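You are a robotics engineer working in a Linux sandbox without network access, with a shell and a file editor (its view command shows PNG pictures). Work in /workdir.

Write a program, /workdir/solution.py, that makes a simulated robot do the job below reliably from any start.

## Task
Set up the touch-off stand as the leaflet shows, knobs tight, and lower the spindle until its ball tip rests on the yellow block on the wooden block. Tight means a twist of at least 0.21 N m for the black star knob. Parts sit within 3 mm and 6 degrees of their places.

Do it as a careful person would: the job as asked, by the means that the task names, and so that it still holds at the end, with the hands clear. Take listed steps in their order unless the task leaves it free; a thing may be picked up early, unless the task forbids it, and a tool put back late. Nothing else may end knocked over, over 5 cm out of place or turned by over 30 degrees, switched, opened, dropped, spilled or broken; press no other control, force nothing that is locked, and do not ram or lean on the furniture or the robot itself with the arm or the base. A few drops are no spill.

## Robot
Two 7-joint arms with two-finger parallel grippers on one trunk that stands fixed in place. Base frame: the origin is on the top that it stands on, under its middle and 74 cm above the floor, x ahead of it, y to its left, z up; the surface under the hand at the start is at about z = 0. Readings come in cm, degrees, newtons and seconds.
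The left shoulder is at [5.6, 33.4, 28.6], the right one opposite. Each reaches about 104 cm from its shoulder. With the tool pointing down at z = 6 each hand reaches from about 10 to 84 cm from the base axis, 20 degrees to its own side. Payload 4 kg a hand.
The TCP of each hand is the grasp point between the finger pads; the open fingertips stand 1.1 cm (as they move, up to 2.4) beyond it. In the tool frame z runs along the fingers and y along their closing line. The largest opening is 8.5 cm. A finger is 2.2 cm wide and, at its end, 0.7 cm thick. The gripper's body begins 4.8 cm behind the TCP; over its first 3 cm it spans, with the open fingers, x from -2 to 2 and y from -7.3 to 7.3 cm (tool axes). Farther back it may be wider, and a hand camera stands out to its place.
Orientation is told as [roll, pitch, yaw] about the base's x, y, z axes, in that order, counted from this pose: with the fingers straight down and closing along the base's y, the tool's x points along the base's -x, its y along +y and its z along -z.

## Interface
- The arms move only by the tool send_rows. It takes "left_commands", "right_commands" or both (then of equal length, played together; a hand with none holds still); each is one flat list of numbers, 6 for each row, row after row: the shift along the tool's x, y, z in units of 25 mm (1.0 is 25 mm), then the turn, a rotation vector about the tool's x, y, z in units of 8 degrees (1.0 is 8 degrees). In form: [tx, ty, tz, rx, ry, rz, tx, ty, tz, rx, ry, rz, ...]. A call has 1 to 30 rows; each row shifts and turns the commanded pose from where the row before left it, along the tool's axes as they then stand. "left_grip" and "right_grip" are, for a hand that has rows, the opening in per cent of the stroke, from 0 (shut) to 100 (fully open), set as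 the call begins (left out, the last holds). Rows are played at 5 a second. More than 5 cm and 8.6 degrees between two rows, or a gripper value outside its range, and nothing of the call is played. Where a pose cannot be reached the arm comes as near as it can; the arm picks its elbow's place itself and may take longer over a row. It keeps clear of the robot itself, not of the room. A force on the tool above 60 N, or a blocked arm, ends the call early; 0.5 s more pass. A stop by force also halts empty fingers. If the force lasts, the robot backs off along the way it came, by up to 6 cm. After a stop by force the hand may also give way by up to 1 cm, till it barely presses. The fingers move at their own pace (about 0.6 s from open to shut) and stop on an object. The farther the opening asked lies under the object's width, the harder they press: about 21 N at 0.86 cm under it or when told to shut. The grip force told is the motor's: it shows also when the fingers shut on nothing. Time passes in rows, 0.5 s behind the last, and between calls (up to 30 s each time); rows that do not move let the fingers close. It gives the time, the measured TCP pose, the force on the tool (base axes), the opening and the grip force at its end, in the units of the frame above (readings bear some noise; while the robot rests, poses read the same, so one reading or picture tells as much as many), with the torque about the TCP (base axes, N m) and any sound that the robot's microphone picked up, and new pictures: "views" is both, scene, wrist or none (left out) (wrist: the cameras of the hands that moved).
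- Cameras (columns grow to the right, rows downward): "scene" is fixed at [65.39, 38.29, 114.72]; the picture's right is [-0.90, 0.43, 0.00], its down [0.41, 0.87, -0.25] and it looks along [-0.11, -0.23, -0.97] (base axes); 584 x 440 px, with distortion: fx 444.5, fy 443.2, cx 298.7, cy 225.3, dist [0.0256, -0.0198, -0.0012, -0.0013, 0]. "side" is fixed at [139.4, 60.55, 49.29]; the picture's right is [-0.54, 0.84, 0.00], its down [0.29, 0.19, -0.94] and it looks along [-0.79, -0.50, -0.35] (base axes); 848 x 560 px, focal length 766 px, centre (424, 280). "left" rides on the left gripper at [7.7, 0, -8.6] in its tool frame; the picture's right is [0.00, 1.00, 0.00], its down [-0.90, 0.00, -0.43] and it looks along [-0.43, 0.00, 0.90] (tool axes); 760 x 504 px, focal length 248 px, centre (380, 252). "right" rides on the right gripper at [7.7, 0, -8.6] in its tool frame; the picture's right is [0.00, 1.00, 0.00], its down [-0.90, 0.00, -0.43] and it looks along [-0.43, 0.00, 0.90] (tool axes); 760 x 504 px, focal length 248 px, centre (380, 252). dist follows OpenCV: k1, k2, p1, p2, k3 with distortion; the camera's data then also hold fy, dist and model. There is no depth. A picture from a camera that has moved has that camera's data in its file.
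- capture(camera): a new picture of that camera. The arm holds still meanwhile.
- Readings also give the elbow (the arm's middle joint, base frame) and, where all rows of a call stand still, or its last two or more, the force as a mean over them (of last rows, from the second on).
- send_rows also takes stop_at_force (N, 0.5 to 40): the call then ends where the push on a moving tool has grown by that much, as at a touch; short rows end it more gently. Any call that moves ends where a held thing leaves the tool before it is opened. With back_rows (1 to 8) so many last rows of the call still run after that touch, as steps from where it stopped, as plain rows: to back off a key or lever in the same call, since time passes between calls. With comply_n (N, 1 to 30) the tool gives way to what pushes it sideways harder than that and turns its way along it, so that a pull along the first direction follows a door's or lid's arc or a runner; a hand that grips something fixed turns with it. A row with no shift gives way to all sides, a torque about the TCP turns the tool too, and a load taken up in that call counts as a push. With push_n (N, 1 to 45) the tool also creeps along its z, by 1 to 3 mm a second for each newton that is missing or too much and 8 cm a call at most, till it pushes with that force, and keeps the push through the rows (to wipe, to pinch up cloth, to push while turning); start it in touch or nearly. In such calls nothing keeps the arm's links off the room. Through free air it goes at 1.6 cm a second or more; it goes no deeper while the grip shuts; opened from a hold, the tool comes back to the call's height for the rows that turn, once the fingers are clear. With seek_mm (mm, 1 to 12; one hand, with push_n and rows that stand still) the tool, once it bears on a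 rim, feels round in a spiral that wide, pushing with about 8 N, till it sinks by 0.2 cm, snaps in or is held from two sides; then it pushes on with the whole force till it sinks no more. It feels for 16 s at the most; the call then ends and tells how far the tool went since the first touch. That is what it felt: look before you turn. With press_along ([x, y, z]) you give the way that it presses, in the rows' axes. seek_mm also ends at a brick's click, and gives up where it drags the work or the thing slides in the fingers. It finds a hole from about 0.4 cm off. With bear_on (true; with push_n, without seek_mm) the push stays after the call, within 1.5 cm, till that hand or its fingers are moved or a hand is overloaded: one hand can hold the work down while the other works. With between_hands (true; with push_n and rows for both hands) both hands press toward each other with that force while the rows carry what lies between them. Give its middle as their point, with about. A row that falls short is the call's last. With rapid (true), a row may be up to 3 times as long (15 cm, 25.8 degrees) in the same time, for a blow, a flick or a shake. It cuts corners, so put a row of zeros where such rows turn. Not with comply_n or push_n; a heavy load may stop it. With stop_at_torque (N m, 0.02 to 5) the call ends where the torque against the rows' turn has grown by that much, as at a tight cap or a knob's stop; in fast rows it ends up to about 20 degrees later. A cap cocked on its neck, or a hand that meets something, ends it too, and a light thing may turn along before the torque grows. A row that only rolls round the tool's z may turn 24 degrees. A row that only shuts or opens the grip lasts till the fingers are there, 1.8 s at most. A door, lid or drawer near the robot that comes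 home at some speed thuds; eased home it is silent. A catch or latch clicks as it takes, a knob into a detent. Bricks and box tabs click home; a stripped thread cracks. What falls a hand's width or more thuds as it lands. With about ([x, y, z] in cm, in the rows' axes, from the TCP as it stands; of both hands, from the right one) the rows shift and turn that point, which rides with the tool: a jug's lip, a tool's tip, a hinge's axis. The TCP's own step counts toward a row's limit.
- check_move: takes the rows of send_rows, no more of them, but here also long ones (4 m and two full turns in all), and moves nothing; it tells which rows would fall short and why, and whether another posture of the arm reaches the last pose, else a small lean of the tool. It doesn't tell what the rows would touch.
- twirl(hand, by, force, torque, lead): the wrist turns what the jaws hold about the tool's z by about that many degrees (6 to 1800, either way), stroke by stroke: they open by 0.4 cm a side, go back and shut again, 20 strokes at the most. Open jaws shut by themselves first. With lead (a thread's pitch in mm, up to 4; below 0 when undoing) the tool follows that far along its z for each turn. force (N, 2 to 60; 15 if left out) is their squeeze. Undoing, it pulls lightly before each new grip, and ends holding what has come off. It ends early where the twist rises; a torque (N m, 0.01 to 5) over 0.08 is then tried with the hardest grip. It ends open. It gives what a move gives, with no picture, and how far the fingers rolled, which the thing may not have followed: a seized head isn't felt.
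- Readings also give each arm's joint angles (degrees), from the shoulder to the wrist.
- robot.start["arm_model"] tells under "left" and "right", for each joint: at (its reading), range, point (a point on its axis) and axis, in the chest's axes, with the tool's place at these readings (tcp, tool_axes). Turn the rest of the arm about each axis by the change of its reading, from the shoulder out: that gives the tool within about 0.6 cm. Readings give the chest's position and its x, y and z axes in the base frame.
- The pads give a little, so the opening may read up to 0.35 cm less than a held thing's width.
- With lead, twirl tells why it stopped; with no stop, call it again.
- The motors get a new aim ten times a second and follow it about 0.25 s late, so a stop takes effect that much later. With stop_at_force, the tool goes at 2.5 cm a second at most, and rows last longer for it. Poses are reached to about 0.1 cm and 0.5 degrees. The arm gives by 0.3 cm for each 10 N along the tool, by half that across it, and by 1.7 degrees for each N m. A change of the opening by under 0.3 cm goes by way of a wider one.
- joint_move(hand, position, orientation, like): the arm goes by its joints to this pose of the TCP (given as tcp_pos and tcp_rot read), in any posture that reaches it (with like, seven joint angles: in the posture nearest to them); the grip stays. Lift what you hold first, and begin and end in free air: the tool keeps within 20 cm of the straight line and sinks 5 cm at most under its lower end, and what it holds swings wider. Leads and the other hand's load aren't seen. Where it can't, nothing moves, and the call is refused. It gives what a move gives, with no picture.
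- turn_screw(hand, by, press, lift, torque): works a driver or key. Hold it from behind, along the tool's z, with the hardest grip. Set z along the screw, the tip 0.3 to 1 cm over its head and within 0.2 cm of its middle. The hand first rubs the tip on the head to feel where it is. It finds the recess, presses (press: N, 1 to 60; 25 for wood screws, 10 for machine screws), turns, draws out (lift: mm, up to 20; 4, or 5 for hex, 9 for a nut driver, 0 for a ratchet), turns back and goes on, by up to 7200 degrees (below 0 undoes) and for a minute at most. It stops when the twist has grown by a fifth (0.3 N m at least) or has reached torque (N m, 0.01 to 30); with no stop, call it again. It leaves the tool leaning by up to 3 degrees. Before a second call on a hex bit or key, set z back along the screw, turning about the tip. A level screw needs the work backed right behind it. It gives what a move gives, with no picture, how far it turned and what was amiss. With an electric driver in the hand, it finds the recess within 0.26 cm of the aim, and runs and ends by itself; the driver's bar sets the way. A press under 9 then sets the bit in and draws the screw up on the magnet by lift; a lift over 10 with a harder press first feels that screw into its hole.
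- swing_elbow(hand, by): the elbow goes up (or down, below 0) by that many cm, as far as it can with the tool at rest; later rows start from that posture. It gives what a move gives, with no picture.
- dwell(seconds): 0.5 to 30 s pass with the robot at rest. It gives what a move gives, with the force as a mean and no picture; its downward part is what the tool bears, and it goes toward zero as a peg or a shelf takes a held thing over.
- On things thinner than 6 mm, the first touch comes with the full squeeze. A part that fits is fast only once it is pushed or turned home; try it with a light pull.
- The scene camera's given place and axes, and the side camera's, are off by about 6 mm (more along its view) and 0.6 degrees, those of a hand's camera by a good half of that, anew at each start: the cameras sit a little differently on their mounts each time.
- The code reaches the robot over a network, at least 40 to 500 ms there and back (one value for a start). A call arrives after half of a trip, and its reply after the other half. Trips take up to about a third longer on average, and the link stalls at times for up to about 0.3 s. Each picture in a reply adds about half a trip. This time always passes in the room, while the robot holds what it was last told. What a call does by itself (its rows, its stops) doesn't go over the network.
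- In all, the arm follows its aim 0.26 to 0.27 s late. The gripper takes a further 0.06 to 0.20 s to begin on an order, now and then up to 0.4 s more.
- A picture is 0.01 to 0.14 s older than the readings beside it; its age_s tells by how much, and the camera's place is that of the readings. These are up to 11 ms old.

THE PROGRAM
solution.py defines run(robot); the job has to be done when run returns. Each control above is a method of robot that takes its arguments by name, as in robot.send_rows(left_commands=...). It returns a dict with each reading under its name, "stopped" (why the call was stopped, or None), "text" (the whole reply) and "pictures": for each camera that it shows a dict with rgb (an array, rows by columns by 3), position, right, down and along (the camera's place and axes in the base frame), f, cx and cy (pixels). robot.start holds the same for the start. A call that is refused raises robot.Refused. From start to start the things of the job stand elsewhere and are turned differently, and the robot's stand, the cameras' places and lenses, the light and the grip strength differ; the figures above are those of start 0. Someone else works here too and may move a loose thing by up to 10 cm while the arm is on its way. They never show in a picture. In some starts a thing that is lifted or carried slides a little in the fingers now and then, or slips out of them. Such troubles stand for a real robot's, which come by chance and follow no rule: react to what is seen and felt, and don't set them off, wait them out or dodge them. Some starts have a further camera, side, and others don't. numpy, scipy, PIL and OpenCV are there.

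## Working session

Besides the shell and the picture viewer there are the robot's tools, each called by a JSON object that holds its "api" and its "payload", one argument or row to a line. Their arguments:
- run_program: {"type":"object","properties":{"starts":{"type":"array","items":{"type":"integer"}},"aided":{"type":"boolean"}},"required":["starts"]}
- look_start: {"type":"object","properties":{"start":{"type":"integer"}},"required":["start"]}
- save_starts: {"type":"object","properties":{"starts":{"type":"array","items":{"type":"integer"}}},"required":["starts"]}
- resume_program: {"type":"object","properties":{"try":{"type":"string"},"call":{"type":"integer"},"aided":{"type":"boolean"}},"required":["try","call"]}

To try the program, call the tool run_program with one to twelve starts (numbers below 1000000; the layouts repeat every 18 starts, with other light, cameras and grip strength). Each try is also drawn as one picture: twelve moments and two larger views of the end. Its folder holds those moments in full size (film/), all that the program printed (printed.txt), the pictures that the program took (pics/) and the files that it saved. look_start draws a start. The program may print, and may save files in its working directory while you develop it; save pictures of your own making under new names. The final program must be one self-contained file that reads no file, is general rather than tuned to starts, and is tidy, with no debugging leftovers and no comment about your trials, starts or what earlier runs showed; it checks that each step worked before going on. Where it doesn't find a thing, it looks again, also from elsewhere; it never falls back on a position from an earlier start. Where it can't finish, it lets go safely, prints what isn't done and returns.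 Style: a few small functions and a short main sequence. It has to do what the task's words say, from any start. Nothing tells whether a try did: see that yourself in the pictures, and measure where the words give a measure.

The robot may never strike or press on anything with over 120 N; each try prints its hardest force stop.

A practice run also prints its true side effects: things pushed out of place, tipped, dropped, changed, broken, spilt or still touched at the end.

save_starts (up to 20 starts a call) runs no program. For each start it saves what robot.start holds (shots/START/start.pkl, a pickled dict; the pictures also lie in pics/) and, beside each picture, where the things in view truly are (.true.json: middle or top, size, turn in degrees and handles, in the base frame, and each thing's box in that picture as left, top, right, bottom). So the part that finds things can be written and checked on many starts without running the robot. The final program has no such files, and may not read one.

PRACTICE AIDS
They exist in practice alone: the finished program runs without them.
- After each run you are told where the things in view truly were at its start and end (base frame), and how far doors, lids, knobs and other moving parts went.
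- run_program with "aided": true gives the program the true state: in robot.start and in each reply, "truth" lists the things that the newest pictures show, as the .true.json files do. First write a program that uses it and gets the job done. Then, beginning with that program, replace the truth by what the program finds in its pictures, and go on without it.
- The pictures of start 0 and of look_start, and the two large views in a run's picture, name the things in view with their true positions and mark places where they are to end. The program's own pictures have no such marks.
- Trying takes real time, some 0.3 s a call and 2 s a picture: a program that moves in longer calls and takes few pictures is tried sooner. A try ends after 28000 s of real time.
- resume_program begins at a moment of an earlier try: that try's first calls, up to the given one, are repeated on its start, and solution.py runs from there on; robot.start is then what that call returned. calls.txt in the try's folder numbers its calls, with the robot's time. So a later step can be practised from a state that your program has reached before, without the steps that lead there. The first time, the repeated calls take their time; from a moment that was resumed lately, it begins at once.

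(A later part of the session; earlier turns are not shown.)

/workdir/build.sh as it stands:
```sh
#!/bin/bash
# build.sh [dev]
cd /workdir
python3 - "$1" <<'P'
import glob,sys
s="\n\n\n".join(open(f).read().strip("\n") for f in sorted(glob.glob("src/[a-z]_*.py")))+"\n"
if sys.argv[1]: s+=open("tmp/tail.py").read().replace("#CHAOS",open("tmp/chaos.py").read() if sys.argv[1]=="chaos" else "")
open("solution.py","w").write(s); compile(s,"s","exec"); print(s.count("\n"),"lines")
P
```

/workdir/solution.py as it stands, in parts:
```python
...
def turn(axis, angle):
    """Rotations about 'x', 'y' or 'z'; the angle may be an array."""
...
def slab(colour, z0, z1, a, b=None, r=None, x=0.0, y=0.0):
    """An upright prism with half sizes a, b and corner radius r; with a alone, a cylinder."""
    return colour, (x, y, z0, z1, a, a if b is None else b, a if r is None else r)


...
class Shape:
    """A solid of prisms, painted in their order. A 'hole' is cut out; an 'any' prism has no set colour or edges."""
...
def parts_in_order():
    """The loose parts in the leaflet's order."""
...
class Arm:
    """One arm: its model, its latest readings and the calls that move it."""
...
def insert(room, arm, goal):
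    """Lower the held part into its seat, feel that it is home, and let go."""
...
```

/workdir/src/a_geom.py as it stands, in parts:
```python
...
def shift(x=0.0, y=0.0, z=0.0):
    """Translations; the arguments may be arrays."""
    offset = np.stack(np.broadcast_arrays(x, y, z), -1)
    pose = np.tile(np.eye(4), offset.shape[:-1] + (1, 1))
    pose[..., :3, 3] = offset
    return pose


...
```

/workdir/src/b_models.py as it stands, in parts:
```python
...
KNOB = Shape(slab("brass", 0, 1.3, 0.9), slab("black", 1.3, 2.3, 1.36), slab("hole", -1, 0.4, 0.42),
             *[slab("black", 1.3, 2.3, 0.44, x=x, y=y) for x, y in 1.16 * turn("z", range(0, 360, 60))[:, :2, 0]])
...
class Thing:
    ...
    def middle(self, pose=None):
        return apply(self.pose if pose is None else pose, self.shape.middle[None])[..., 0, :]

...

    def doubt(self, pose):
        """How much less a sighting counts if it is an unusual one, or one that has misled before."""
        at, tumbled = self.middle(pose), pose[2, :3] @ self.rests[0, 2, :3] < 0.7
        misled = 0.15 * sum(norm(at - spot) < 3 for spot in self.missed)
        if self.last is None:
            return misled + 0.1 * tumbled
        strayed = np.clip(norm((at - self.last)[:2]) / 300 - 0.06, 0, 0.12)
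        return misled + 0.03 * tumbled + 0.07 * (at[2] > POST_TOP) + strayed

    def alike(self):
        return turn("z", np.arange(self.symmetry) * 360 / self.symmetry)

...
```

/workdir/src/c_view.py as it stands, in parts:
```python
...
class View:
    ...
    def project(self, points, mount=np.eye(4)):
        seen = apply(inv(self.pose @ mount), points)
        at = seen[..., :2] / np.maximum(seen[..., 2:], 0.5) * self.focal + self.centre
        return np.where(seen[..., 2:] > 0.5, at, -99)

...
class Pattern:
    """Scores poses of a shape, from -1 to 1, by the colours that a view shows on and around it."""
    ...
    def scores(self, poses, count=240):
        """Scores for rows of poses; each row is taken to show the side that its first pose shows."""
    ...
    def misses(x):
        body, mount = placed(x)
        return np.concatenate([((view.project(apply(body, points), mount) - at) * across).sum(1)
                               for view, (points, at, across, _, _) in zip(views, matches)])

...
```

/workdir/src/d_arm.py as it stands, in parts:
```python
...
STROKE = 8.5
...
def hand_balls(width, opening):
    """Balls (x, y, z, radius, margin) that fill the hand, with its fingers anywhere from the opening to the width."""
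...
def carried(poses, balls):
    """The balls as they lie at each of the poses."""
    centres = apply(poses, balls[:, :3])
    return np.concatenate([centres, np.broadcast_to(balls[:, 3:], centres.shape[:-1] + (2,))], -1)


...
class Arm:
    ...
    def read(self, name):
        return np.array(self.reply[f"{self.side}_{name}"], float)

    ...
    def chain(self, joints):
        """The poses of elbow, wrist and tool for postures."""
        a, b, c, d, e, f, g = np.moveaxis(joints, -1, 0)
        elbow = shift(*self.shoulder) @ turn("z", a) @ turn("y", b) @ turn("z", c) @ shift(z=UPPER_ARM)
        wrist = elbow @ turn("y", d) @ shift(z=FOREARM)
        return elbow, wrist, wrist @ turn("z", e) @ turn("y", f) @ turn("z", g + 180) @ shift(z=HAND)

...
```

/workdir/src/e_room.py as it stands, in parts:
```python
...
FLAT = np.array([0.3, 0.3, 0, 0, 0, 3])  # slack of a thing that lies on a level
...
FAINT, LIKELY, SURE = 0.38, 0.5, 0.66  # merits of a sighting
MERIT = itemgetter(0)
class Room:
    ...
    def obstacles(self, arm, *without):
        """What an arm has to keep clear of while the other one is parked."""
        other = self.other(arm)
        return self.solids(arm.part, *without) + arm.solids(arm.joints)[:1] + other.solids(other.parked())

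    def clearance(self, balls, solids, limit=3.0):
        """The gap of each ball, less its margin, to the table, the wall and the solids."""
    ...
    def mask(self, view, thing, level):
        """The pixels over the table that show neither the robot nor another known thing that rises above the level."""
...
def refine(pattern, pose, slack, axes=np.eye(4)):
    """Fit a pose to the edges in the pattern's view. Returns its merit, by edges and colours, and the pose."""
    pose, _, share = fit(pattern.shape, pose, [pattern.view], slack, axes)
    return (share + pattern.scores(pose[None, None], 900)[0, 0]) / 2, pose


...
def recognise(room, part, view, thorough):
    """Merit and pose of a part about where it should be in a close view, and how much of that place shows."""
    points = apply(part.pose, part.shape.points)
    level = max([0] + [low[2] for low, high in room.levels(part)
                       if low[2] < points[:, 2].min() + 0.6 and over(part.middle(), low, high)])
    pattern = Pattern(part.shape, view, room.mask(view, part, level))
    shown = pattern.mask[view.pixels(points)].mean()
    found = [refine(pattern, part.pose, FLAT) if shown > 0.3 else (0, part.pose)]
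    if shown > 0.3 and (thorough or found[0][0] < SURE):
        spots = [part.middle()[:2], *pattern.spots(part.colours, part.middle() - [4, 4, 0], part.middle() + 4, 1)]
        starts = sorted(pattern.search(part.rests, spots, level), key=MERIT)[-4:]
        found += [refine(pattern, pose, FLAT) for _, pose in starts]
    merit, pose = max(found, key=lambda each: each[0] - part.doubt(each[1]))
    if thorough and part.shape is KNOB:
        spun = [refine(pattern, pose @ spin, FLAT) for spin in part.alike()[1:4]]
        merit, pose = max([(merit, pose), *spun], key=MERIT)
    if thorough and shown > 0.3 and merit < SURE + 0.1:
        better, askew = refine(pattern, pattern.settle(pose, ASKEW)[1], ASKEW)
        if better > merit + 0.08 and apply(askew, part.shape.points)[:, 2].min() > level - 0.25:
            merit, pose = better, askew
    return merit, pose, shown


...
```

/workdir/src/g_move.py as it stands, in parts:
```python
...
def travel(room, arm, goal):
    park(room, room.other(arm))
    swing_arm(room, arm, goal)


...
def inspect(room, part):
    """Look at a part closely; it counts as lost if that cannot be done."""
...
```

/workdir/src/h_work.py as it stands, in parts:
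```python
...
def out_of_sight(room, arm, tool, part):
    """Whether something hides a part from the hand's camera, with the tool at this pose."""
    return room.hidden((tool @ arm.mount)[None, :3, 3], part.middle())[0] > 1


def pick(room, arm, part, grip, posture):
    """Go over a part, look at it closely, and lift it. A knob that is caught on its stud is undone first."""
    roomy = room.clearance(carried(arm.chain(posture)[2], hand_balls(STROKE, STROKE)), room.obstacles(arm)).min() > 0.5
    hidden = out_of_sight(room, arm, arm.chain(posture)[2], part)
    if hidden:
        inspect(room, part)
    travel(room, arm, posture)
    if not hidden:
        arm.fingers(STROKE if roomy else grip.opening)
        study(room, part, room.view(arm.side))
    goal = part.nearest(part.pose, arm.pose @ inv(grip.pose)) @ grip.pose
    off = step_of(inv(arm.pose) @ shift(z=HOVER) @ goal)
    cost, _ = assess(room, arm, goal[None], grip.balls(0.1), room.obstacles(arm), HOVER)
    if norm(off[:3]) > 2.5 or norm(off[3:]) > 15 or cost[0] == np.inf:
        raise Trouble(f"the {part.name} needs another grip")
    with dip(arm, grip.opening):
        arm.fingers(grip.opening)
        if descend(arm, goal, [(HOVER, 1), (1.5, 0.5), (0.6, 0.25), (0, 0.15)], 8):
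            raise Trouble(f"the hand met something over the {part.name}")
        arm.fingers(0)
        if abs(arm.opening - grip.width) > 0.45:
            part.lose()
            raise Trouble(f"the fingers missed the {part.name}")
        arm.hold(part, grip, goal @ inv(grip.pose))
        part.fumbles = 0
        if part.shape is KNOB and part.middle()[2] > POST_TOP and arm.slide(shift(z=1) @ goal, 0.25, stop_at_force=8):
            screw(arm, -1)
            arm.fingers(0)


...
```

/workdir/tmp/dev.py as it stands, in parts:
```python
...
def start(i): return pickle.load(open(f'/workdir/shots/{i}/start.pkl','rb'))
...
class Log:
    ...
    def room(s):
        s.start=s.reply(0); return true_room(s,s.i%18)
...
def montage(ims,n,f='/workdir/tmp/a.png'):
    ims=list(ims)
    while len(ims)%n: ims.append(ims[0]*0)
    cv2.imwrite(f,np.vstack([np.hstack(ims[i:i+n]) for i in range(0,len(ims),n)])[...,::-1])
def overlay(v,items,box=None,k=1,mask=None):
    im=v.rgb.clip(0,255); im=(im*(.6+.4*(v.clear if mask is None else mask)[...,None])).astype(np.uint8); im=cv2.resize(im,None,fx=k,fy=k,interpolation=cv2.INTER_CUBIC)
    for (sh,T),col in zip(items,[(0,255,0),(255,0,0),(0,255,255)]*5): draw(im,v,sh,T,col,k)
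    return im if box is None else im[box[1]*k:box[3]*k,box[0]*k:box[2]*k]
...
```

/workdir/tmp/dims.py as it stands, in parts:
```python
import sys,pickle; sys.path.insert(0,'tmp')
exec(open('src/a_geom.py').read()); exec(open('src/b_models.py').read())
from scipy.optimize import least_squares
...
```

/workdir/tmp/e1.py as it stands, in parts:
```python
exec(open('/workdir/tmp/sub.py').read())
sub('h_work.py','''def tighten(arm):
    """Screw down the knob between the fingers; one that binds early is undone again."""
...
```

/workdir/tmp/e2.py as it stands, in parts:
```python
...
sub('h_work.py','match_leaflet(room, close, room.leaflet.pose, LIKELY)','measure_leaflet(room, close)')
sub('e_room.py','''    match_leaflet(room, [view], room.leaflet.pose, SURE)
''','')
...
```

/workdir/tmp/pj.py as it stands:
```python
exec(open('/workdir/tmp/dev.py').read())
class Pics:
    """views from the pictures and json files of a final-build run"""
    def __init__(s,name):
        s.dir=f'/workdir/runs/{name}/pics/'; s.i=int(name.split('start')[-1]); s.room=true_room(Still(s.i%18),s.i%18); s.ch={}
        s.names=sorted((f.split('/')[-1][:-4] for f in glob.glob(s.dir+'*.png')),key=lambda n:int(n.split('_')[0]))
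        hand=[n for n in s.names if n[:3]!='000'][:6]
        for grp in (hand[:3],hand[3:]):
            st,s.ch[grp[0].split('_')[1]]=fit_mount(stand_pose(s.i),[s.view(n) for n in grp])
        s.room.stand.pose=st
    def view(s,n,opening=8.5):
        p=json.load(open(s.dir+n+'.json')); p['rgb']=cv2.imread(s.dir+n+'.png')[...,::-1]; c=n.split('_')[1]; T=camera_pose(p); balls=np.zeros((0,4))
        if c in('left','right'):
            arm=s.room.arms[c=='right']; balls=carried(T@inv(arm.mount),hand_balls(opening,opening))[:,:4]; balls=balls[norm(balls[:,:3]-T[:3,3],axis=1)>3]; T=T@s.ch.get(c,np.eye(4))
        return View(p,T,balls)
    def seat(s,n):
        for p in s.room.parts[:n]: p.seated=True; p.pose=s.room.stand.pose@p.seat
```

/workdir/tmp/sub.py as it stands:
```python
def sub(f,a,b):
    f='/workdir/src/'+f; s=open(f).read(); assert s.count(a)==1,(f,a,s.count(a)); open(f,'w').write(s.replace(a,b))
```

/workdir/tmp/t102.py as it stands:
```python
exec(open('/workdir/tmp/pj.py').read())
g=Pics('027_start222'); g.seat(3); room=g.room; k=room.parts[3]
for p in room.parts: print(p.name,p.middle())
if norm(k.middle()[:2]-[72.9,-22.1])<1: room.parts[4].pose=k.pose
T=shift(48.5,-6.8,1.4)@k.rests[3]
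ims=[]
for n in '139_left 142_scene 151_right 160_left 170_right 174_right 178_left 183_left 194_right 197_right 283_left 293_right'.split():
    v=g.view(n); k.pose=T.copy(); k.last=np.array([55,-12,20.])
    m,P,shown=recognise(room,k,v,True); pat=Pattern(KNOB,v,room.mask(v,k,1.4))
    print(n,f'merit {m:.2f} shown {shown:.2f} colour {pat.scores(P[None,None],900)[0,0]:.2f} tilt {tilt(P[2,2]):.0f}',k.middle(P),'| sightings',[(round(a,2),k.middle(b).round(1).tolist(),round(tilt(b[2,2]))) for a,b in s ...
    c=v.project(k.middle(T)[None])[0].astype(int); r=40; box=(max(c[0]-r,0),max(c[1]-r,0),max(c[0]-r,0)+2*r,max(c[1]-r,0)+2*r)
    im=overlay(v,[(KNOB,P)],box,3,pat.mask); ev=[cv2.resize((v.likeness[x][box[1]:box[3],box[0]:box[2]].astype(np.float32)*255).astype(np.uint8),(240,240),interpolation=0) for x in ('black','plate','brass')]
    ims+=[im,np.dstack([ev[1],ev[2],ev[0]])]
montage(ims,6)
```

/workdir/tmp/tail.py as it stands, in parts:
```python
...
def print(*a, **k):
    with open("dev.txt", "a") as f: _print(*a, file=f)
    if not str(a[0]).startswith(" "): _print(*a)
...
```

```bash
cd /workdir; export OMP_NUM_THREADS=1 OPENBLAS_NUM_THREADS=1; python3 - <<'E'
import cv2,numpy as np
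ims=[]
for n in '212_right 224_left 225_right 226_scene 227_side 231_left 235_right 240_right 247_right'.split():
    im=cv2.imread(f'runs/027_start228/pics/{n}.png'); im=cv2.resize(im,(608,403)); cv2.putText(im,n,(5,20),0,.6,(0,255,255),2); ims.append(im)
cv2.imwrite('tmp/a.png',np.vstack([np.hstack(ims[i:i+3]) for i in range(0,9,3)]))
E
sed -n 120,176p src/d_arm.py
```

```text
        first, last = np.where(abs(first[0, ..., 2:]) < 90, *first), np.where(abs(last[0, ..., :1]) < 90, *last)
        joints = np.concatenate([first, np.broadcast_to(bend[..., None], first.shape[:-1] + (1,)), last], -1)
        return np.where((abs(joints) < LIMITS).all(-1, keepdims=True) & (bend[..., None] > 14), joints, np.nan)

    def balls(self):
        """The balls of the whole arm as it stands."""
        column = [(*self.shoulder[:2], z, 6, 0) for z in np.arange(3, 42, 5)]
        hand = carried(self.pose, hand_balls(self.opening, self.opening))
        return np.vstack([column, self.links(self.joints), hand])

    def hold(self, part, grip, pose):
        """Note that a part is held, at this pose as far as the pads leave it free to lie so."""
        slide = step_of(inv(pose @ grip.pose) @ self.pose) * [1, 0, 1, 0, 1, 0]
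        self.part, self.grip = part, replace(grip, pose=grip.pose @ motion(slide))
        part.pose = self.pose @ inv(self.grip.pose)

    def call(self, control, **arguments):
        """Use a control. Returns whether it was stopped."""
        try:
            self.reply = getattr(self.robot, control)(**arguments)
        except self.robot.Refused as refusal:
            raise Refusal(f"the {self.side} arm could not move: {refusal}") from refusal
        if self.part and ("left the tool" in (self.reply["stopped"] or "") or self.opening < 1):
            part, self.part = self.part, None
            part.lose()
            raise Trouble(f"the {part.name} left the fingers")
        if self.part:
            self.part.pose = self.pose @ inv(self.grip.pose)
        return bool(self.reply["stopped"])

    def rows(self, rows, **options):
        flat = np.ravel(np.divide(rows, [2.5, 2.5, 2.5, 8, 8, 8])).tolist()
        return self.call("send_rows", **{f"{self.side}_commands": flat}, **options)

    def fingers(self, opening):
        self.rows(np.zeros((1, 6)), **{f"{self.side}_grip": min(100.0, float(opening) / STROKE * 100)})

    def slide(self, goal, pace=2.0, **options):
        """Go straight to a pose, by so many cm a row. Returns whether the hand was stopped on its way."""
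        step = step_of(inv(self.pose) @ goal)
        count = int(np.clip(max(norm(step[:3]) / pace, norm(step[3:]) / 4) + 1, 2, 30))
        poses = motion(np.linspace(0, 1, count + 1)[:, None] * step)
        if self.rows(step_of(inv(poses[:-1]) @ poses[1:]), **options):
            return True
        if norm(self.pose[:3, 3] - goal[:3, 3]) > 1:
            raise Trouble(f"the {self.side} arm fell short")
        return False

    def swing_to(self, joints):
        """Go to a posture by the joints. Returns whether the arm was stopped on its way."""
        tool = self.chain(joints)[2]
        with warnings.catch_warnings(action="ignore"):
            angles = Rotation.from_matrix((tool @ DOWN)[:3, :3]).as_euler("xyz", degrees=True)
        return self.call("joint_move", hand=self.side, position=tool[:3, 3].tolist(), orientation=angles.tolist(),
                         like=(joints * self.signs).tolist())
```

View /workdir/tmp/a.png

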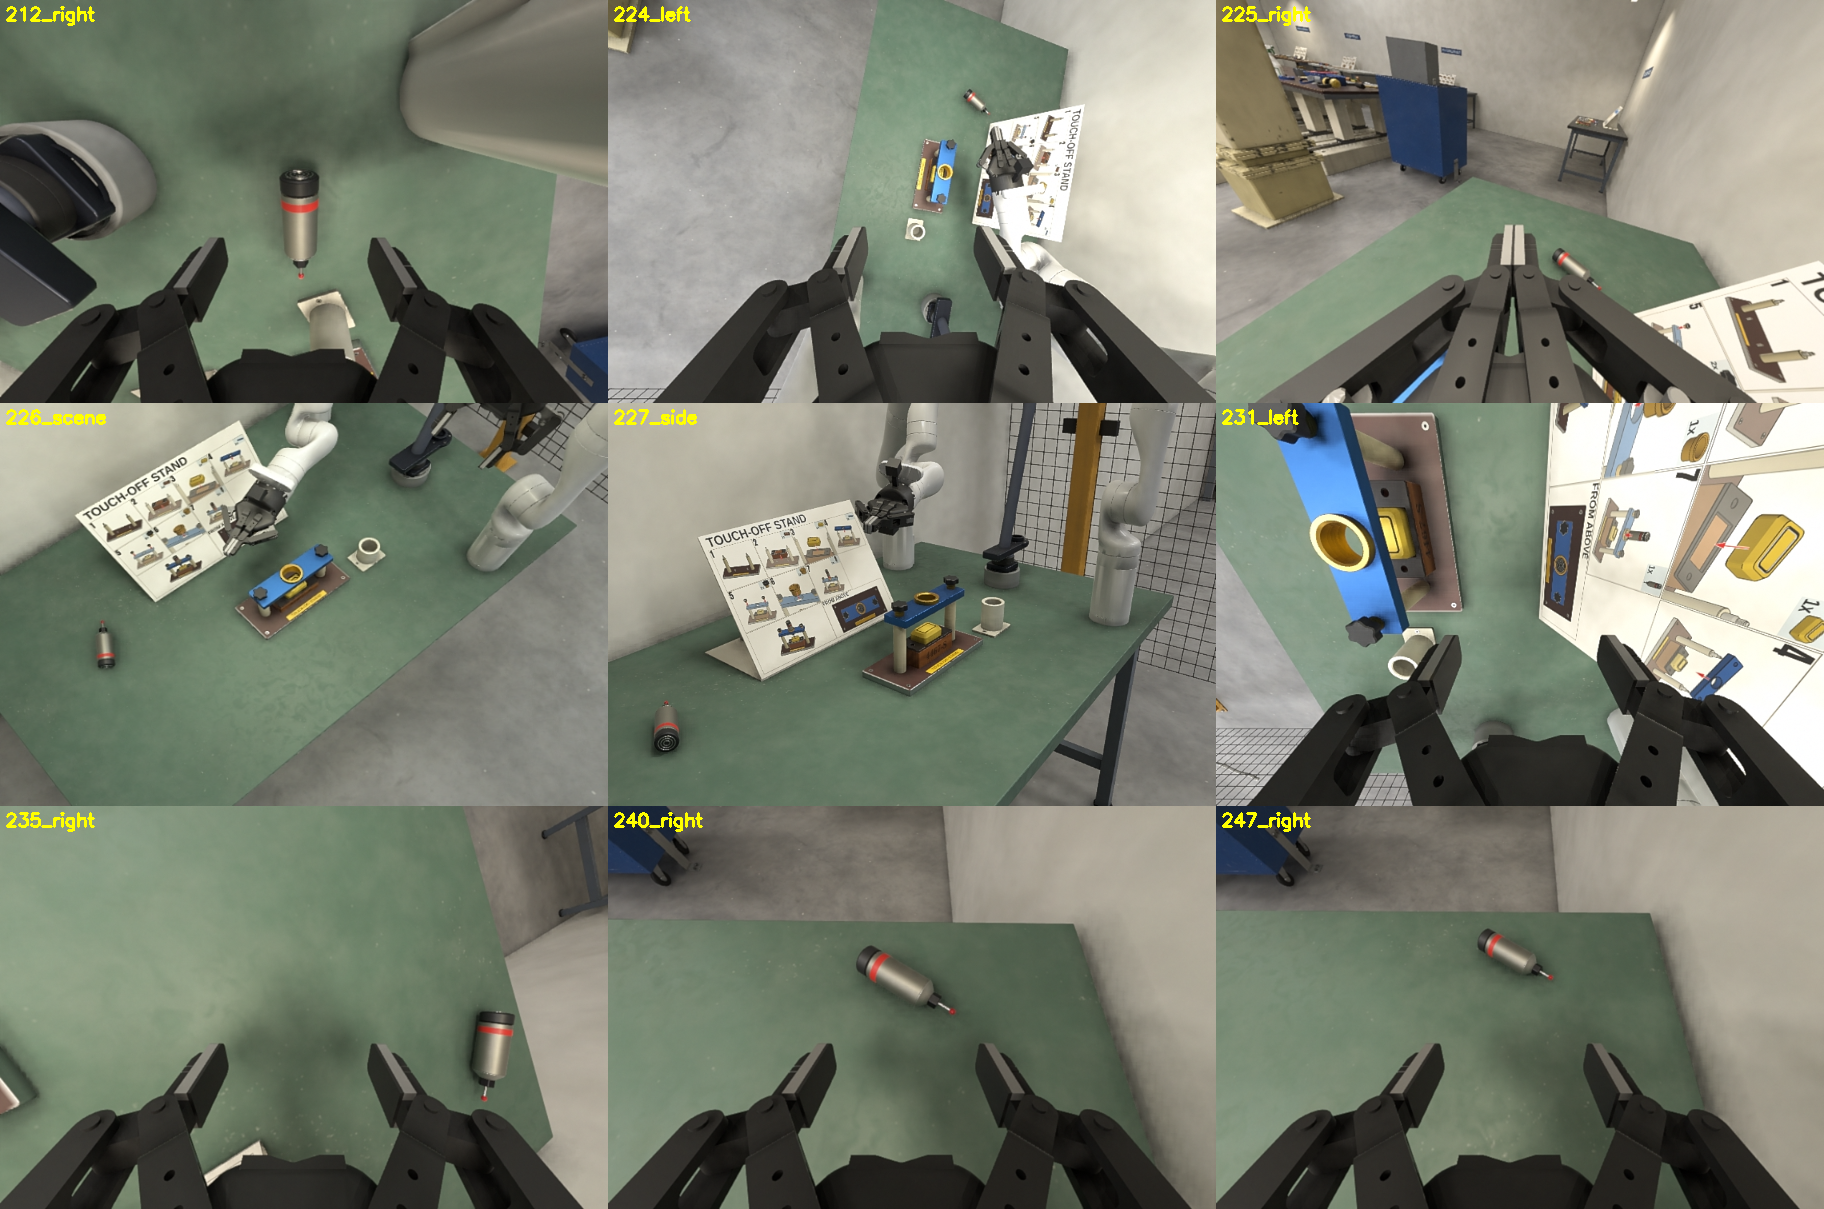

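```bash
cd /workdir; export OMP_NUM_THREADS=1 OPENBLAS_NUM_THREADS=1; cat tmp/t91.py; python3 - <<'E'
import json
for n in ('212_right','225_right'):
    p=json.load(open(f'runs/027_start228/pics/{n}.json')); import numpy as np
    P=np.array(p['position']); a=np.array(p['along']); d=np.array(p['down']); 
    z=.9*a-.43*d; x=-.43*a-.9*d
    print(n,P-7.7*x+8.6*z,z)
E
```

```text
# carry risk in the mock
import sys
src=open('/workdir/tmp/mock.py').read().split("if __name__=='__main__':")[0]
exec(src)
_jm=Mock.joint_move; REC=[]
def jm(s,hand,position,orientation,like):
    if hand in s.held:
        p,rel=s.held[hand]; a=s.A[hand]; q=np.array(like)*a.signs; dt=abs(q-s.q[hand]).max()/20+.9
        P=apply(a.chain(np.linspace(s.q[hand],q,20))[2]@rel,p.shape.middle[None])[:,0]
        lo,hi=s.world.table; e=np.minimum(P-lo,hi-P)[:,:2].min(1)
        REC.append((p.name.split()[-1] if 'block' not in p.name else p.name[:4],dt,dt*np.minimum(1,.5*np.exp(-1.2*e/P[:,2])).mean(),e.min(),P[:,2].max(),dt*P[:,2].mean()))
    return _jm(s,hand,position,orientation,like)
Mock.joint_move=jm
import io,contextlib
tot={}
for i in [int(a) for a in sys.argv[1:] if a[0]!='-'] or range(18):
    REC.clear(); m=Mock(i); t0=time.process_time()
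    with contextlib.redirect_stdout(io.StringIO()) as out: run(m)
    o=f'{i:2d} clock {m.clock:4.0f} hops {m.hops} cpu {time.process_time()-t0:3.0f} ok {"is set up" in out.getvalue()} '
    for k in ('knob','bushing','spindle'):
        r=np.array([x[1:] for x in REC if x[0]==k]); o+=f'| {k} n{len(r)} T{r[:,0].sum():4.1f} risk {r[:,1].sum()/r[:,0].sum():.3f} emin {r[:,2].min():3.0f} zmax {r[:,3].max():2.0f} '
    for x in REC: tot.setdefault(x[0],[]).append(x[1:])
    print(o,flush=True)
for k,r in tot.items():
    r=np.array(r); print(k,len(r),'T %.0f risk-int %.1f mean %.3f zmean %.1f'%(r[:,0].sum(),r[:,1].sum(),r[:,1].sum()/r[:,0].sum(),r[:,4].sum()/r[:,0].sum()))
212_right [ 9.2833482 17.2594704 11.0701477] [-4.21500e-03  4.63000e-04 -9.97472e-01]
225_right [58.2717403  2.8887904 29.8959119] [ 0.936652  0.326214 -0.105823]
```

```bash
cd /workdir; export OMP_NUM_THREADS=1 OPENBLAS_NUM_THREADS=1; cat > tmp/t103.py <<'E'
exec(open('/workdir/tmp/pj.py').read())
g=Pics('027_start222'); g.seat(3); room=g.room; k=room.parts[3]
T=shift(48.45,-6.9,1.4)@k.rests[3]
ims=[]
for n in '160_left 183_left 283_left 151_right 170_right 194_right'.split():
    v=g.view(n); k.pose=T.copy(); pat=Pattern(KNOB,v,room.mask(v,k,1.4))
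    r=[refine(pat,T@s,FLAT) for s in k.alike()[:4]]
    print(n,[(round(float(m),2),round(float(pat.scores(P[None,None],900)[0,0]),2)) for m,P in r]); m,P=max(r,key=MERIT)
    c=v.project(k.middle(T)[None])[0].astype(int); r=40; box=(max(c[0]-r,0),max(c[1]-r,0),max(c[0]-r,0)+2*r,max(c[1]-r,0)+2*r)
    ims+=[overlay(v,[(KNOB,P)],box,5,pat.mask)]
montage(ims,3)
E
python3 tmp/t103.py
```

```text
160_left [(0.39, 0.26), (0.38, 0.27), (0.47, 0.31), (0.47, 0.31)]
183_left [(0.39, 0.26), (0.39, 0.26), (0.48, 0.3), (0.48, 0.3)]
283_left [(0.35, 0.26), (0.41, 0.28), (0.48, 0.3), (0.48, 0.31)]
151_right [(0.49, 0.58), (0.52, 0.61), (0.61, 0.61), (0.58, 0.56)]
170_right [(0.46, 0.43), (0.47, 0.43), (0.53, 0.44), (0.52, 0.44)]
194_right [(0.46, 0.41), (0.42, 0.41), (0.51, 0.45), (0.56, 0.48)]
```

View /workdir/tmp/a.png

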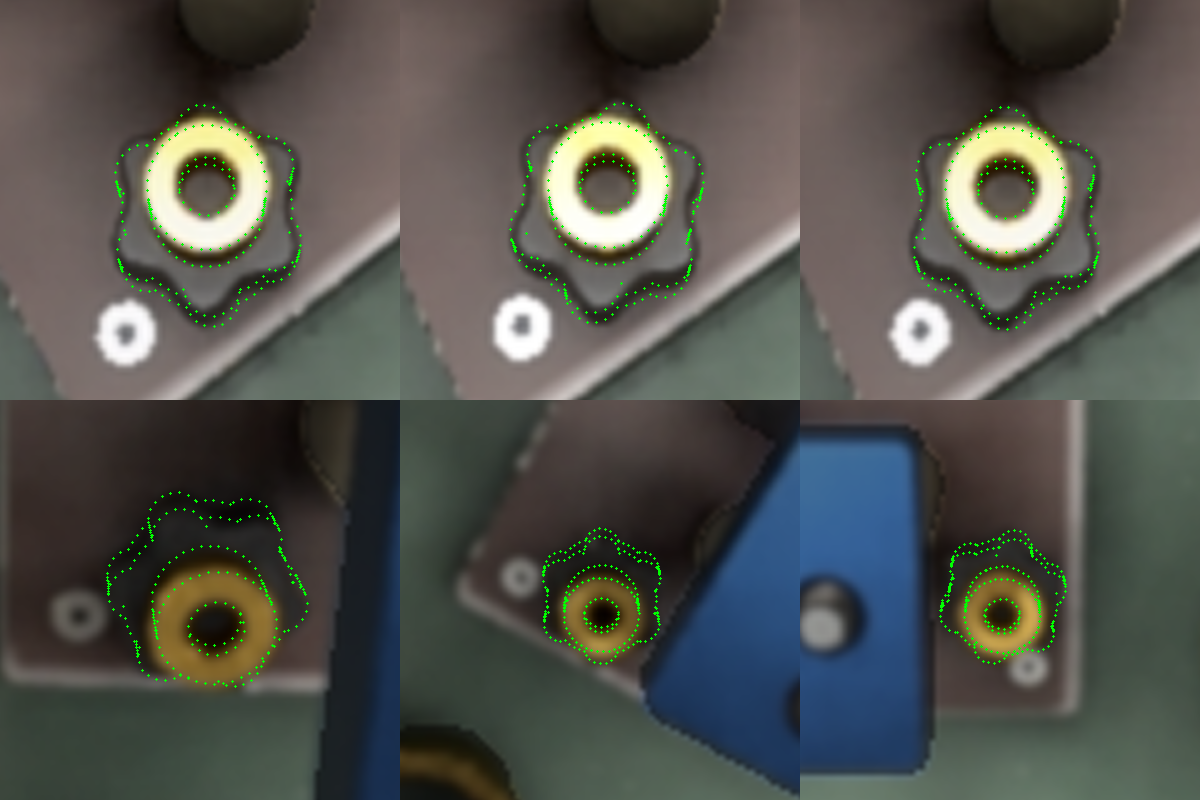

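```bash
cd /workdir; ls runs | sed 's/_start.*//' | uniq -c | tr '\n' ' '; ls runs/016*; tail -40 runs/016*/solution.py | cut -c1-220
```

```text
      1 002       1 003       1 004       1 006       1 007       2 008       2 009       8 010       8 011      12 012       1 013       1 014       1 015       1 016      12 017      12 018      12 019       1 020      12 021      12 022      12 023      12 024      12 025      12 026      12 027 calls.txt
film
film.png
log.pkl
pics
printed.txt
solution.py
_M = []
_wrap("refine", lambda r, *a: _M.append(r))
def _top(n): return " ".join(f"{m:.2f}" for m, _ in _M[-n:])
_wrap("calibrate", lambda r, room, arm: _say("calibrated", arm.side, step_of(room.stand.pose).round(3).tolist(), step_of(arm.mount)))
_wrap("take_stock", lambda r, room: _say("stock", room.table.tolist(), [(p.name[:4], None if p.pose is None else p.middle().round(1).tolist()) for p in room.parts + [room.leaflet]]) or [_say("   ", p.name, _true(p)) for 
_wrap("recognise", lambda r, room, part, view, thorough: thorough and _say("recognise", part.name, f"merit {r[0]:.2f} shown {r[2]:.2f} moved", part.middle(r[1]) - part.middle(), f"tilt {tilt(r[1][2, 2]):.0f}"))
_wrap("study", lambda r, room, part, view: _say("study", part.name, part.middle(), _true(part)))
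_wrap("measure_leaflet", lambda r, room, views: _say("leaflet", apply(room.leaflet.pose, np.array([[0, 0, 0.]]))[0] + 2.18 * unit(room.leaflet.pose[:3, 1] * [1, 1, 0]), np.degrees(np.arctan2(*room.leaflet.pose[1::-1, 0])
_wrap("pick", lambda r, room, arm, part, grip, q: _say("picked", part.name, arm.side, f"tilt {tilt(-arm.pose[2, 2]):.0f} width {arm.opening} off", step_of(inv(grip.pose) @ arm.grip.pose)))
_wrap("gauge", lambda r, room, arm, pre: _say("gauge", _top(5), "slid", apply(inv(arm.grip.pose), arm.part.shape.middle[None])[0] - apply(inv(pre), arm.part.shape.middle[None])[0], f"ry {step_of(inv(arm.grip.pose) @ pre)
_wrap("lower", lambda r, arm, goal, entry: _say("lowered", f"{r} off", step_of(inv(goal) @ arm.part.pose), f"tool tilt {tilt(-arm.pose[2, 2]):.0f}"))
_wrap("shows_seated", lambda r, room, part, view: _say("seated?", part.name, r, _top(1), step_of(inv(room.stand.pose @ part.seat) @ _M[-1][1]), _true(part)))
for _n in ("drag", "shove", "make_reachable"): _wrap(_n, lambda r, *a, _n=_n: _say(_n, "done"))
_wrap("lay_down", lambda r, room, arm: _say("laid down"))
_wrap("search", lambda r, room, part: _say("found", part.name, part.middle(), f"tilt {tilt(part.pose[2, 2]):.0f}", _true(part)))
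_wrap("install", lambda r, room, part: _say("== installed", part.name, r, f"cpu {_time.process_time():.0f}"))

_run = run
def run(robot):
    _R[0] = _Rec(robot); _say("begin", _time.strftime("%H:%M:%S"), list(robot.start["pictures"]))
    try: _run(_R[0])
    except Exception: _tb.print_exc(); print(_tb.format_exc())
    finally: _say("end", _time.strftime("%H:%M:%S")); _pickle.dump(_LOG, open("log.pkl", "wb"))

def take_stock(room):
    room.stand.pose = shift(50.003, 9.503) @ turn("z", 179.85)
    room.leaflet.pose = shift(54.8, -19.5) @ turn("z", -175) @ shift(y=-2.18, z=13.47) @ turn("x", 60)
    room.table = np.array([[-14.0, -42.0, 0.0], [117.2, 43.0, 0.0]])
    room.wall = [(Shape(slab("any", 0, 200, 10, 200, 1)), turn("z", -90) @ shift(52.5))]
    room.arms[1].mount = motion(np.array([7.66, -0.03, -8.66, -20.03, -19.5, 88.06]))
    room.arms[0].mount = motion(np.array([7.31, -0.21, -8.08, -19.79, -20.23, 88.67]))
    for a in room.arms: a.calibrated = True
    for p in room.parts[:3]: p.pose, p.seated = room.stand.pose @ p.seat, True
    room.parts[3].pose = room.stand.pose @ shift(z=0.75) @ room.parts[3].seat
    del room.parts[4:]
    return True
_init = Arm.__init__
def _i(self, robot, side):
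    robot.start["pictures"].setdefault(side, dict(right=[1,0,0], down=[0,1,0], along=[0,0,1], position=[0,0,0])); _init(self, robot, side)
Arm.__init__ = _i
```

```bash
cd /workdir; export OMP_NUM_THREADS=1 OPENBLAS_NUM_THREADS=1; python3 - <<'E'
exec(open('tmp/sub.py').read())
sub('h_work.py','''    """Go over a part, look at it closely, and lift it. A knob that is caught on its stud is undone first."""
    roomy = room.clearance(carried(arm.chain(posture)[2], hand_balls(STROKE, STROKE)), room.obstacles(arm)).min() > 0.5
    hidden = out_of_sight(room, arm, arm.chain(posture)[2], part)
    if hidden:
        inspect(room, part)
    travel(room, arm, posture)
    if not hidden:
''','''    """Go over a part, look at it closely, and lift it. A knob that is caught on its stud is undone first.

    The look is taken from elsewhere if the part is hidden from there, or if a look at this place has failed before."""
    roomy = room.clearance(carried(arm.chain(posture)[2], hand_balls(STROKE, STROKE)), room.obstacles(arm)).min() > 0.5
    unclear = out_of_sight(room, arm, arm.chain(posture)[2], part) or part.misses(part.middle())
    if unclear:
        inspect(room, part)
    travel(room, arm, posture)
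    if not unclear:
''')
sub('b_models.py','''    def doubt(self, pose):
''','''    def misses(self, point):
        """How often the thing seemed to be at a point and was not."""
        return sum(norm(point - spot) < 3 for spot in self.missed)

    def doubt(self, pose):
''')
sub('b_models.py','''        misled = 0.15 * sum(norm(at - spot) < 3 for spot in self.missed)
        if self.last is None:
            return misled + 0.1 * tumbled
''','''        if self.last is None:
            return 0.15 * self.misses(at) + 0.1 * tumbled
''')
sub('b_models.py','''        return misled + 0.03''','''        return 0.15 * self.misses(at) + 0.03''')
sub('e_room.py','''    found = [refine(pattern, part.pose, FLAT) if shown > 0.3 else (0, part.pose)]
    if shown > 0.3 and (thorough or found[0][0] < SURE):
''','''    found = [refine(pattern, part.pose, FLAT) if shown > 0.3 else (0, part.pose)]
    if shown > 0.3 and (thorough or found[0][0] < SURE):
''') if 0 else None
E
sed -n 128,166p src/e_room.py
```

```text
    claim(least)


def recognise(room, part, view, thorough):
    """Merit and pose of a part about where it should be in a close view, and how much of that place shows."""
    points = apply(part.pose, part.shape.points)
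    level = max([0] + [low[2] for low, high in room.levels(part)
                       if low[2] < points[:, 2].min() + 0.6 and over(part.middle(), low, high)])
    pattern = Pattern(part.shape, view, room.mask(view, part, level))
    shown = pattern.mask[view.pixels(points)].mean()
    found = [refine(pattern, part.pose, FLAT) if shown > 0.3 else (0, part.pose)]
    if shown > 0.3 and (thorough or found[0][0] < SURE):
        spots = [part.middle()[:2], *pattern.spots(part.colours, part.middle() - [4, 4, 0], part.middle() + 4, 1)]
        starts = sorted(pattern.search(part.rests, spots, level), key=MERIT)[-4:]
        found += [refine(pattern, pose, FLAT) for _, pose in starts]
    merit, pose = max(found, key=lambda each: each[0] - part.doubt(each[1]))
    if thorough and part.shape is KNOB:
        spun = [refine(pattern, pose @ spin, FLAT) for spin in part.alike()[1:4]]
        merit, pose = max([(merit, pose), *spun], key=MERIT)
    if thorough and shown > 0.3 and merit < SURE + 0.1:
        better, askew = refine(pattern, pattern.settle(pose, ASKEW)[1], ASKEW)
        if better > merit + 0.08 and apply(askew, part.shape.points)[:, 2].min() > level - 0.25:
            merit, pose = better, askew
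    return merit, pose, shown


def study(room, part, view):
    """Bring up to date what is known of a part and its neighbours; the part should be about where it was."""
    place, merit = part.middle(), 0
    for each in [other for other in room.loose(part) if norm(other.middle() - place) < 22] + [part]:
        merit, pose, shown = recognise(room, each, view, each is part)
        if merit > LIKELY:
            each.pose = pose
        elif shown > 0.85 or each is part:
            each.lose()
    find(room, room.parts, [view])
    if part.pose is None:
        part.missed.append(place)
    if merit <= LIKELY:
```

```bash
cd /workdir; export OMP_NUM_THREADS=1 OPENBLAS_NUM_THREADS=1; python3 - <<'E'
exec(open('tmp/sub.py').read())
sub('e_room.py','''    merit, pose = max(found, key=lambda each: each[0] - part.doubt(each[1]))
    if thorough and part.shape is KNOB:
        spun = [refine(pattern, pose @ spin, FLAT) for spin in part.alike()[1:4]]
        merit, pose = max([(merit, pose), *spun], key=MERIT)
''','''    if thorough and shown > 0.3 and part.shape is KNOB:
        found += [refine(pattern, pose @ spin, FLAT) for _, pose in found for spin in part.alike()[1:4]]
    merit, pose = max(found, key=lambda each: each[0] - part.doubt(each[1]))
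''')
E
time python3 tmp/t102.py | cut -c1-90
cat > tmp/res222.py <<'E'
exec(open('/workdir/tmp/pj.py').read())
g=Pics('027_start222'); r=g.room
out=f'''
def take_stock(room):
    room.stand.pose = np.array({r.stand.pose.tolist()})
    room.leaflet.pose = shift(53, 17.4) @ turn("z", -1) @ shift(y=-2.18, z=13.47) @ turn("x", 60)
    room.table = np.array([[-14.0, -43.0, 0.0], [118, 43.0, 0.0]])
    room.wall = [(Shape(slab("any", 0, 200, 10, 200, 1)), turn("z", 90) @ shift(53))]
    room.arms[0].mount = np.array({(r.arms[0].mount@g.ch['left']).tolist()})
    room.arms[1].mount = np.array({(r.arms[1].mount@g.ch['right']).tolist()})
    for a in room.arms: a.calibrated = True
    for p in room.parts[:3]: p.pose, p.seated = room.stand.pose @ p.seat, True
    for p, T in zip(room.parts[4:], {[p.pose.tolist() for p in r.parts[4:]]}): p.pose = np.array(T)
    room.parts[3].last = np.array([52, -10, 22.])
    room.cameras = ["left", "right", "scene", "side"]
    del room.parts[4:5]
    room.parts.insert(4, parts_in_order()[4]); room.parts[4].pose = np.array({r.parts[4].pose.tolist()})
    return True
_init = Arm.__init__
def _i(self, robot, side):
    robot.start["pictures"].setdefault(side, dict(right=[1,0,0], down=[0,1,0], along=[0,0,1], position=[0,0,0])); _init(self, robot, side)
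Arm.__init__ = _i
_inst = install
def install(room, part):
    if part is room.parts[4]: raise RuntimeError("enough")
    return part.seated or _inst(room, part)
'''
open('/workdir/solution.py','a').write(out)
E
./build.sh dev; python3 tmp/res222.py; tail -12 solution.py | cut -c1-150
```

```text
wooden block [60.01 -9.59  3.45]
yellow block [60.01 -9.59  6.2 ]
bridge [60.01 -9.59 12.6 ]
first knob [ 63.5  -22.     1.15]
second knob [ 72.9  -22.1    1.15]
bushing [40.7 -5.8  1.6]
spindle [76.71 -1.61  1.8 ]
139_left merit 0.56 shown 1.00 colour 0.36 tilt 180 [48.43 -7.07  2.55] | sightings [(np.f
142_scene merit 0.53 shown 0.79 colour 0.47 tilt 0 [47.5  -4.74  2.55] | sightings [(np.fl
151_right merit 0.64 shown 1.00 colour 0.60 tilt 180 [48.5  -6.95  2.55] | sightings [(np.
160_left merit 0.46 shown 1.00 colour 0.43 tilt 0 [47.71 -5.09  2.55] | sightings [(np.flo
170_right merit 0.57 shown 1.00 colour 0.49 tilt 180 [48.45 -6.87  2.55] | sightings [(np.
174_right merit 0.66 shown 0.74 colour 0.60 tilt 180 [48.47 -6.85  2.55] | sightings [(np.
178_left merit 0.76 shown 1.00 colour 0.66 tilt 180 [48.43 -7.04  2.55] | sightings [(np.f
183_left merit 0.48 shown 1.00 colour 0.31 tilt 180 [48.45 -6.96  2.55] | sightings [(np.f
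194_right merit 0.55 shown 1.00 colour 0.48 tilt 180 [48.48 -6.92  2.55] | sightings [(np.
197_right merit 0.65 shown 0.74 colour 0.67 tilt 180 [48.52 -6.87  2.55] | sightings [(np.
283_left merit 0.48 shown 1.00 colour 0.43 tilt 0 [47.54 -5.16  2.55] | sightings [(np.flo
293_right merit 0.58 shown 1.00 colour 0.49 tilt 180 [48.45 -6.93  2.55] | sightings [(np.
1609 lines
    room.cameras = ["left", "right", "scene", "side"]
    del room.parts[4:5]
    room.parts.insert(4, parts_in_order()[4]); room.parts[4].pose = np.array([[-0.9902680687415704, -0.13917310096006533, 0.0, 72.9], [0.1391731009600
    return True
_init = Arm.__init__
def _i(self, robot, side):
    robot.start["pictures"].setdefault(side, dict(right=[1,0,0], down=[0,1,0], along=[0,0,1], position=[0,0,0])); _init(self, robot, side)
Arm.__init__ = _i
_inst = install
def install(room, part):
    if part is room.parts[4]: raise RuntimeError("enough")
    return part.seated or _inst(room, part)
real	0m39.303s
user	0m37.887s
sys	0m0.466s
```

{"api": "resume_program", "payload": {
  "try": "027_start222",
  "call": 110
}}

```text
start 222: the program ran to its end; ended at 699 s after 90 calls; force stops 0; side effects: none; picture: runs/028_start222/film.png
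truly, at the start (base frame, cm): small wooden block middle [52.4, -22.2, 2.1], turned 168.0 degrees; yellow setting block middle [38.4, -21.4, 1.2], turned -90.0 degrees; blue bridge middle [22.9, -23.6, 0.8], turned -106.0 degrees; brass guide bushing middle [40.7, -5.8, 1.6], turned -32.0 degrees; bench spindle middle [76.7, -1.6, 1.8], turned -147.0 degrees; black star knob middle [72.9, -22.1, 1.2], turned 172.0 degrees; black star knob middle [63.5, -22.0, 1.2], turned -31.0 degrees; touch-off leaflet middle [53.0, 17.4, 13.3], turned -1.0 degrees
truly, at the end (base frame, cm): small wooden block middle [60.1, -9.6, 3.5], turned -180.0 degrees; yellow setting block middle [60.0, -9.5, 6.2], turned 1.0 degrees; blue bridge middle [60.0, -9.5, 12.6], turned -180.0 degrees; brass guide bushing middle [40.7, -5.8, 1.6], turned -32.0 degrees; bench spindle middle [76.7, -1.6, 1.8], turned -147.0 degrees; black star knob middle [72.9, -22.1, 1.2], turned 172.0 degrees; black star knob middle [51.2, -9.5, 14.6], turned 98.0 degrees; touch-off leaflet middle [53.0, 17.4, 13.3], turned -1.0 degrees
the first knob needs another grip
the first knob left the fingers
Traceback (most recent call last):
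  File "solution.py", line 1607, in run
    try: _run(_R[0])
         ~~~~^^^^^^^
  File "solution.py", line 1537, in run
    all(install(room, part) for part in room.parts)
    ~~~^^^^^^^^^^^^^^^^^^^^^^^^^^^^^^^^^^^^^^^^^^^^
  File "solution.py", line 1537, in <genexpr>
    all(install(room, part) for part in room.parts)
        ~~~~~~~^^^^^^^^^^^^
  File "solution.py", line 1632, in install
    if part is room.parts[4]: raise RuntimeError("enough")
                              ^^^^^^^^^^^^^^^^^^^^^^^^^^^^
RuntimeError: enough
Traceback (most recent call last):
  File "solution.py", line 1607, in run
    try: _run(_R[0])
         ~~~~^^^^^^^
  File "solution.py", line 1537, in run
    all(install(room, part) for part in room.parts)
    ~~~^^^^^^^^^^^^^^^^^^^^^^^^^^^^^^^^^^^^^^^^^^^^
  File "solution.py", line 1537, in <genexpr>
    all(install(room, part) for part in room.parts)
        ~~~~~~~^^^^^^^^^^^^
  File "solution.py", line 1632, in install
    if part is room.parts[4]: raise RuntimeError("enough")
                              ^^^^^^^^^^^^^^^^^^^^^^^^^^^^
RuntimeError: enough
```

```bash
cd /workdir; ./build.sh; cut -c1-190 runs/028_start222/dev.txt | head -60
```

```text
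1540 lines
  [0 t0/0] begin 22:25:57 []
  [7 t296/32] found first knob [48.35 -6.82  2.55] tilt 180 
  [12 t332/75] recognise first knob merit 0.51 shown 1.00 moved [ 0.04 -0.09  0.  ] tilt 180
  [12 t332/75] study first knob [48.39 -6.9   2.55] 
  [19 t351/91] picked first knob left tilt 60 width 1.89 off [ 0.04  0.   -0.06  0.    0.2   0.  ]
  [22 t360/105] gauge 0.44 0.49 0.51 0.52 0.49 slid [-0.  0. -0.] ry -0.0 
      stop 26 send_rows stopped in row 6 (left hand): the force on the tool changed by as much [27.12, -14.89, 3.03] [-0.9, 1.1, -0.1] [-0.05, 0.0, -0.02] []
  [26 t371/116] lowered True off [-0.18  0.09 -0.07 -0.   -0.3  -0.35] tool tilt 30
  [28 t376/121] laid down
  [32 t389/139] recognise first knob merit 0.85 shown 1.00 moved [ 0.16  0.14 -0.19] tilt 90
  [32 t389/139] study first knob [ 25.27 -15.91   1.44] 
the first knob needs another grip
  [35 t397/152] recognise first knob merit 0.80 shown 1.00 moved [-0.   -0.01  0.  ] tilt 90
  [35 t397/152] study first knob [ 25.27 -15.91   1.44] 
  [42 t415/169] picked first knob left tilt 34 width 3.18 off [-0.1  -0.   -0.05  0.   -0.14 -0.  ]
  [46 t425/184] gauge 0.53 0.59 0.63 0.68 0.68 slid [-0.26 -0.    0.14] ry -2.7 
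      stop 50 send_rows stopped in row 7 (left hand): the force on the tool changed by as much [25.0, -13.99, 2.07] [0.2, 0.3, 0.6] [0.02, 0.04, 0.01] []
  [50 t436/196] lowered True off [ 0.05  0.01 -0.33  0.28 -0.04 -0.07] tool tilt 63
  [52 t441/201] laid down
  [56 t452/213] recognise first knob merit 0.81 shown 1.00 moved [-0.    0.14  0.33] tilt 0
  [56 t452/213] study first knob [ 25.   -15.91   1.15] 
  [63 t470/229] picked first knob left tilt 0 width 3.19 off [-0.02  0.   -0.06  0.    0.    0.  ]
      stop 64 joint_move stopped (left hand): the held thing left the tool; the commanded pose  [49.03, -11.17, 24.06] [1.0, 1.0, 0.0] [-0.11, 0.11, 0.05] ['heard: thud']
the first knob left the fingers
  [68 t473/241] found first knob [ 34.04 -16.51   1.15] tilt 0 
  [71 t482/254] recognise first knob merit 0.79 shown 1.00 moved [-0.23 -0.03  0.  ] tilt 0
  [71 t482/254] study first knob [ 33.81 -16.54   1.15] 
  [78 t501/279] picked first knob left tilt 0 width 2.99 off [ 0.05  0.   -0.06  0.    0.    0.  ]
  [80 t503/287] gauge 0.48 0.60 0.49 0.61 0.56 slid [ 0. -0.  0.] ry -0.0 
      stop 84 send_rows stopped in row 9 (left hand): the force on the tool changed by as much [51.24, -9.53, 17.22] [0.3, 0.2, 0.7] [-0.12, 0.04, 0.05] []
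  [84 t514/305] lowered True off [-0.06  0.07 -0.   -0.2  -0.1   0.1 ] tool tilt 0
      twirl 86 910.0 6 None [51.24, -9.54, 16.87] [27.3, 54.9, -41.7, 55.6, 33.8, 79.5, 158.6] []
      twirl 87 900.0 6 None [51.19, -9.52, 16.64] [27.1, 54.9, -42.0, 56.3, 34.2, 78.9, 158.2] []
      twirl 88 321.0 4 the twist at the wrist rose to the torque asked for [51.29, -9.45, 16.6] [32.5, 51.6, -26.0, 56.3, 20.7, 75.8, 87.4] []
  [90 t699/602] == installed first knob True cpu 46
Traceback (most recent call last):
  File "solution.py", line 1607, in run
    try: _run(_R[0])
         ~~~~^^^^^^^
  File "solution.py", line 1537, in run
    all(install(room, part) for part in room.parts)
    ~~~^^^^^^^^^^^^^^^^^^^^^^^^^^^^^^^^^^^^^^^^^^^^
  File "solution.py", line 1537, in <genexpr>
    all(install(room, part) for part in room.parts)
        ~~~~~~~^^^^^^^^^^^^
  File "solution.py", line 1632, in install
    if part is room.parts[4]: raise RuntimeError("enough")
                              ^^^^^^^^^^^^^^^^^^^^^^^^^^^^
RuntimeError: enough

  [90 t699/602] end 22:35:59
```

```bash
cd /workdir; ./build.sh; grep -c "development\|enough" solution.py; cp solution.py tmp/bak/final_029.py; cp -r src tmp/bak/src_029
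```

```text
1540 lines
0
```

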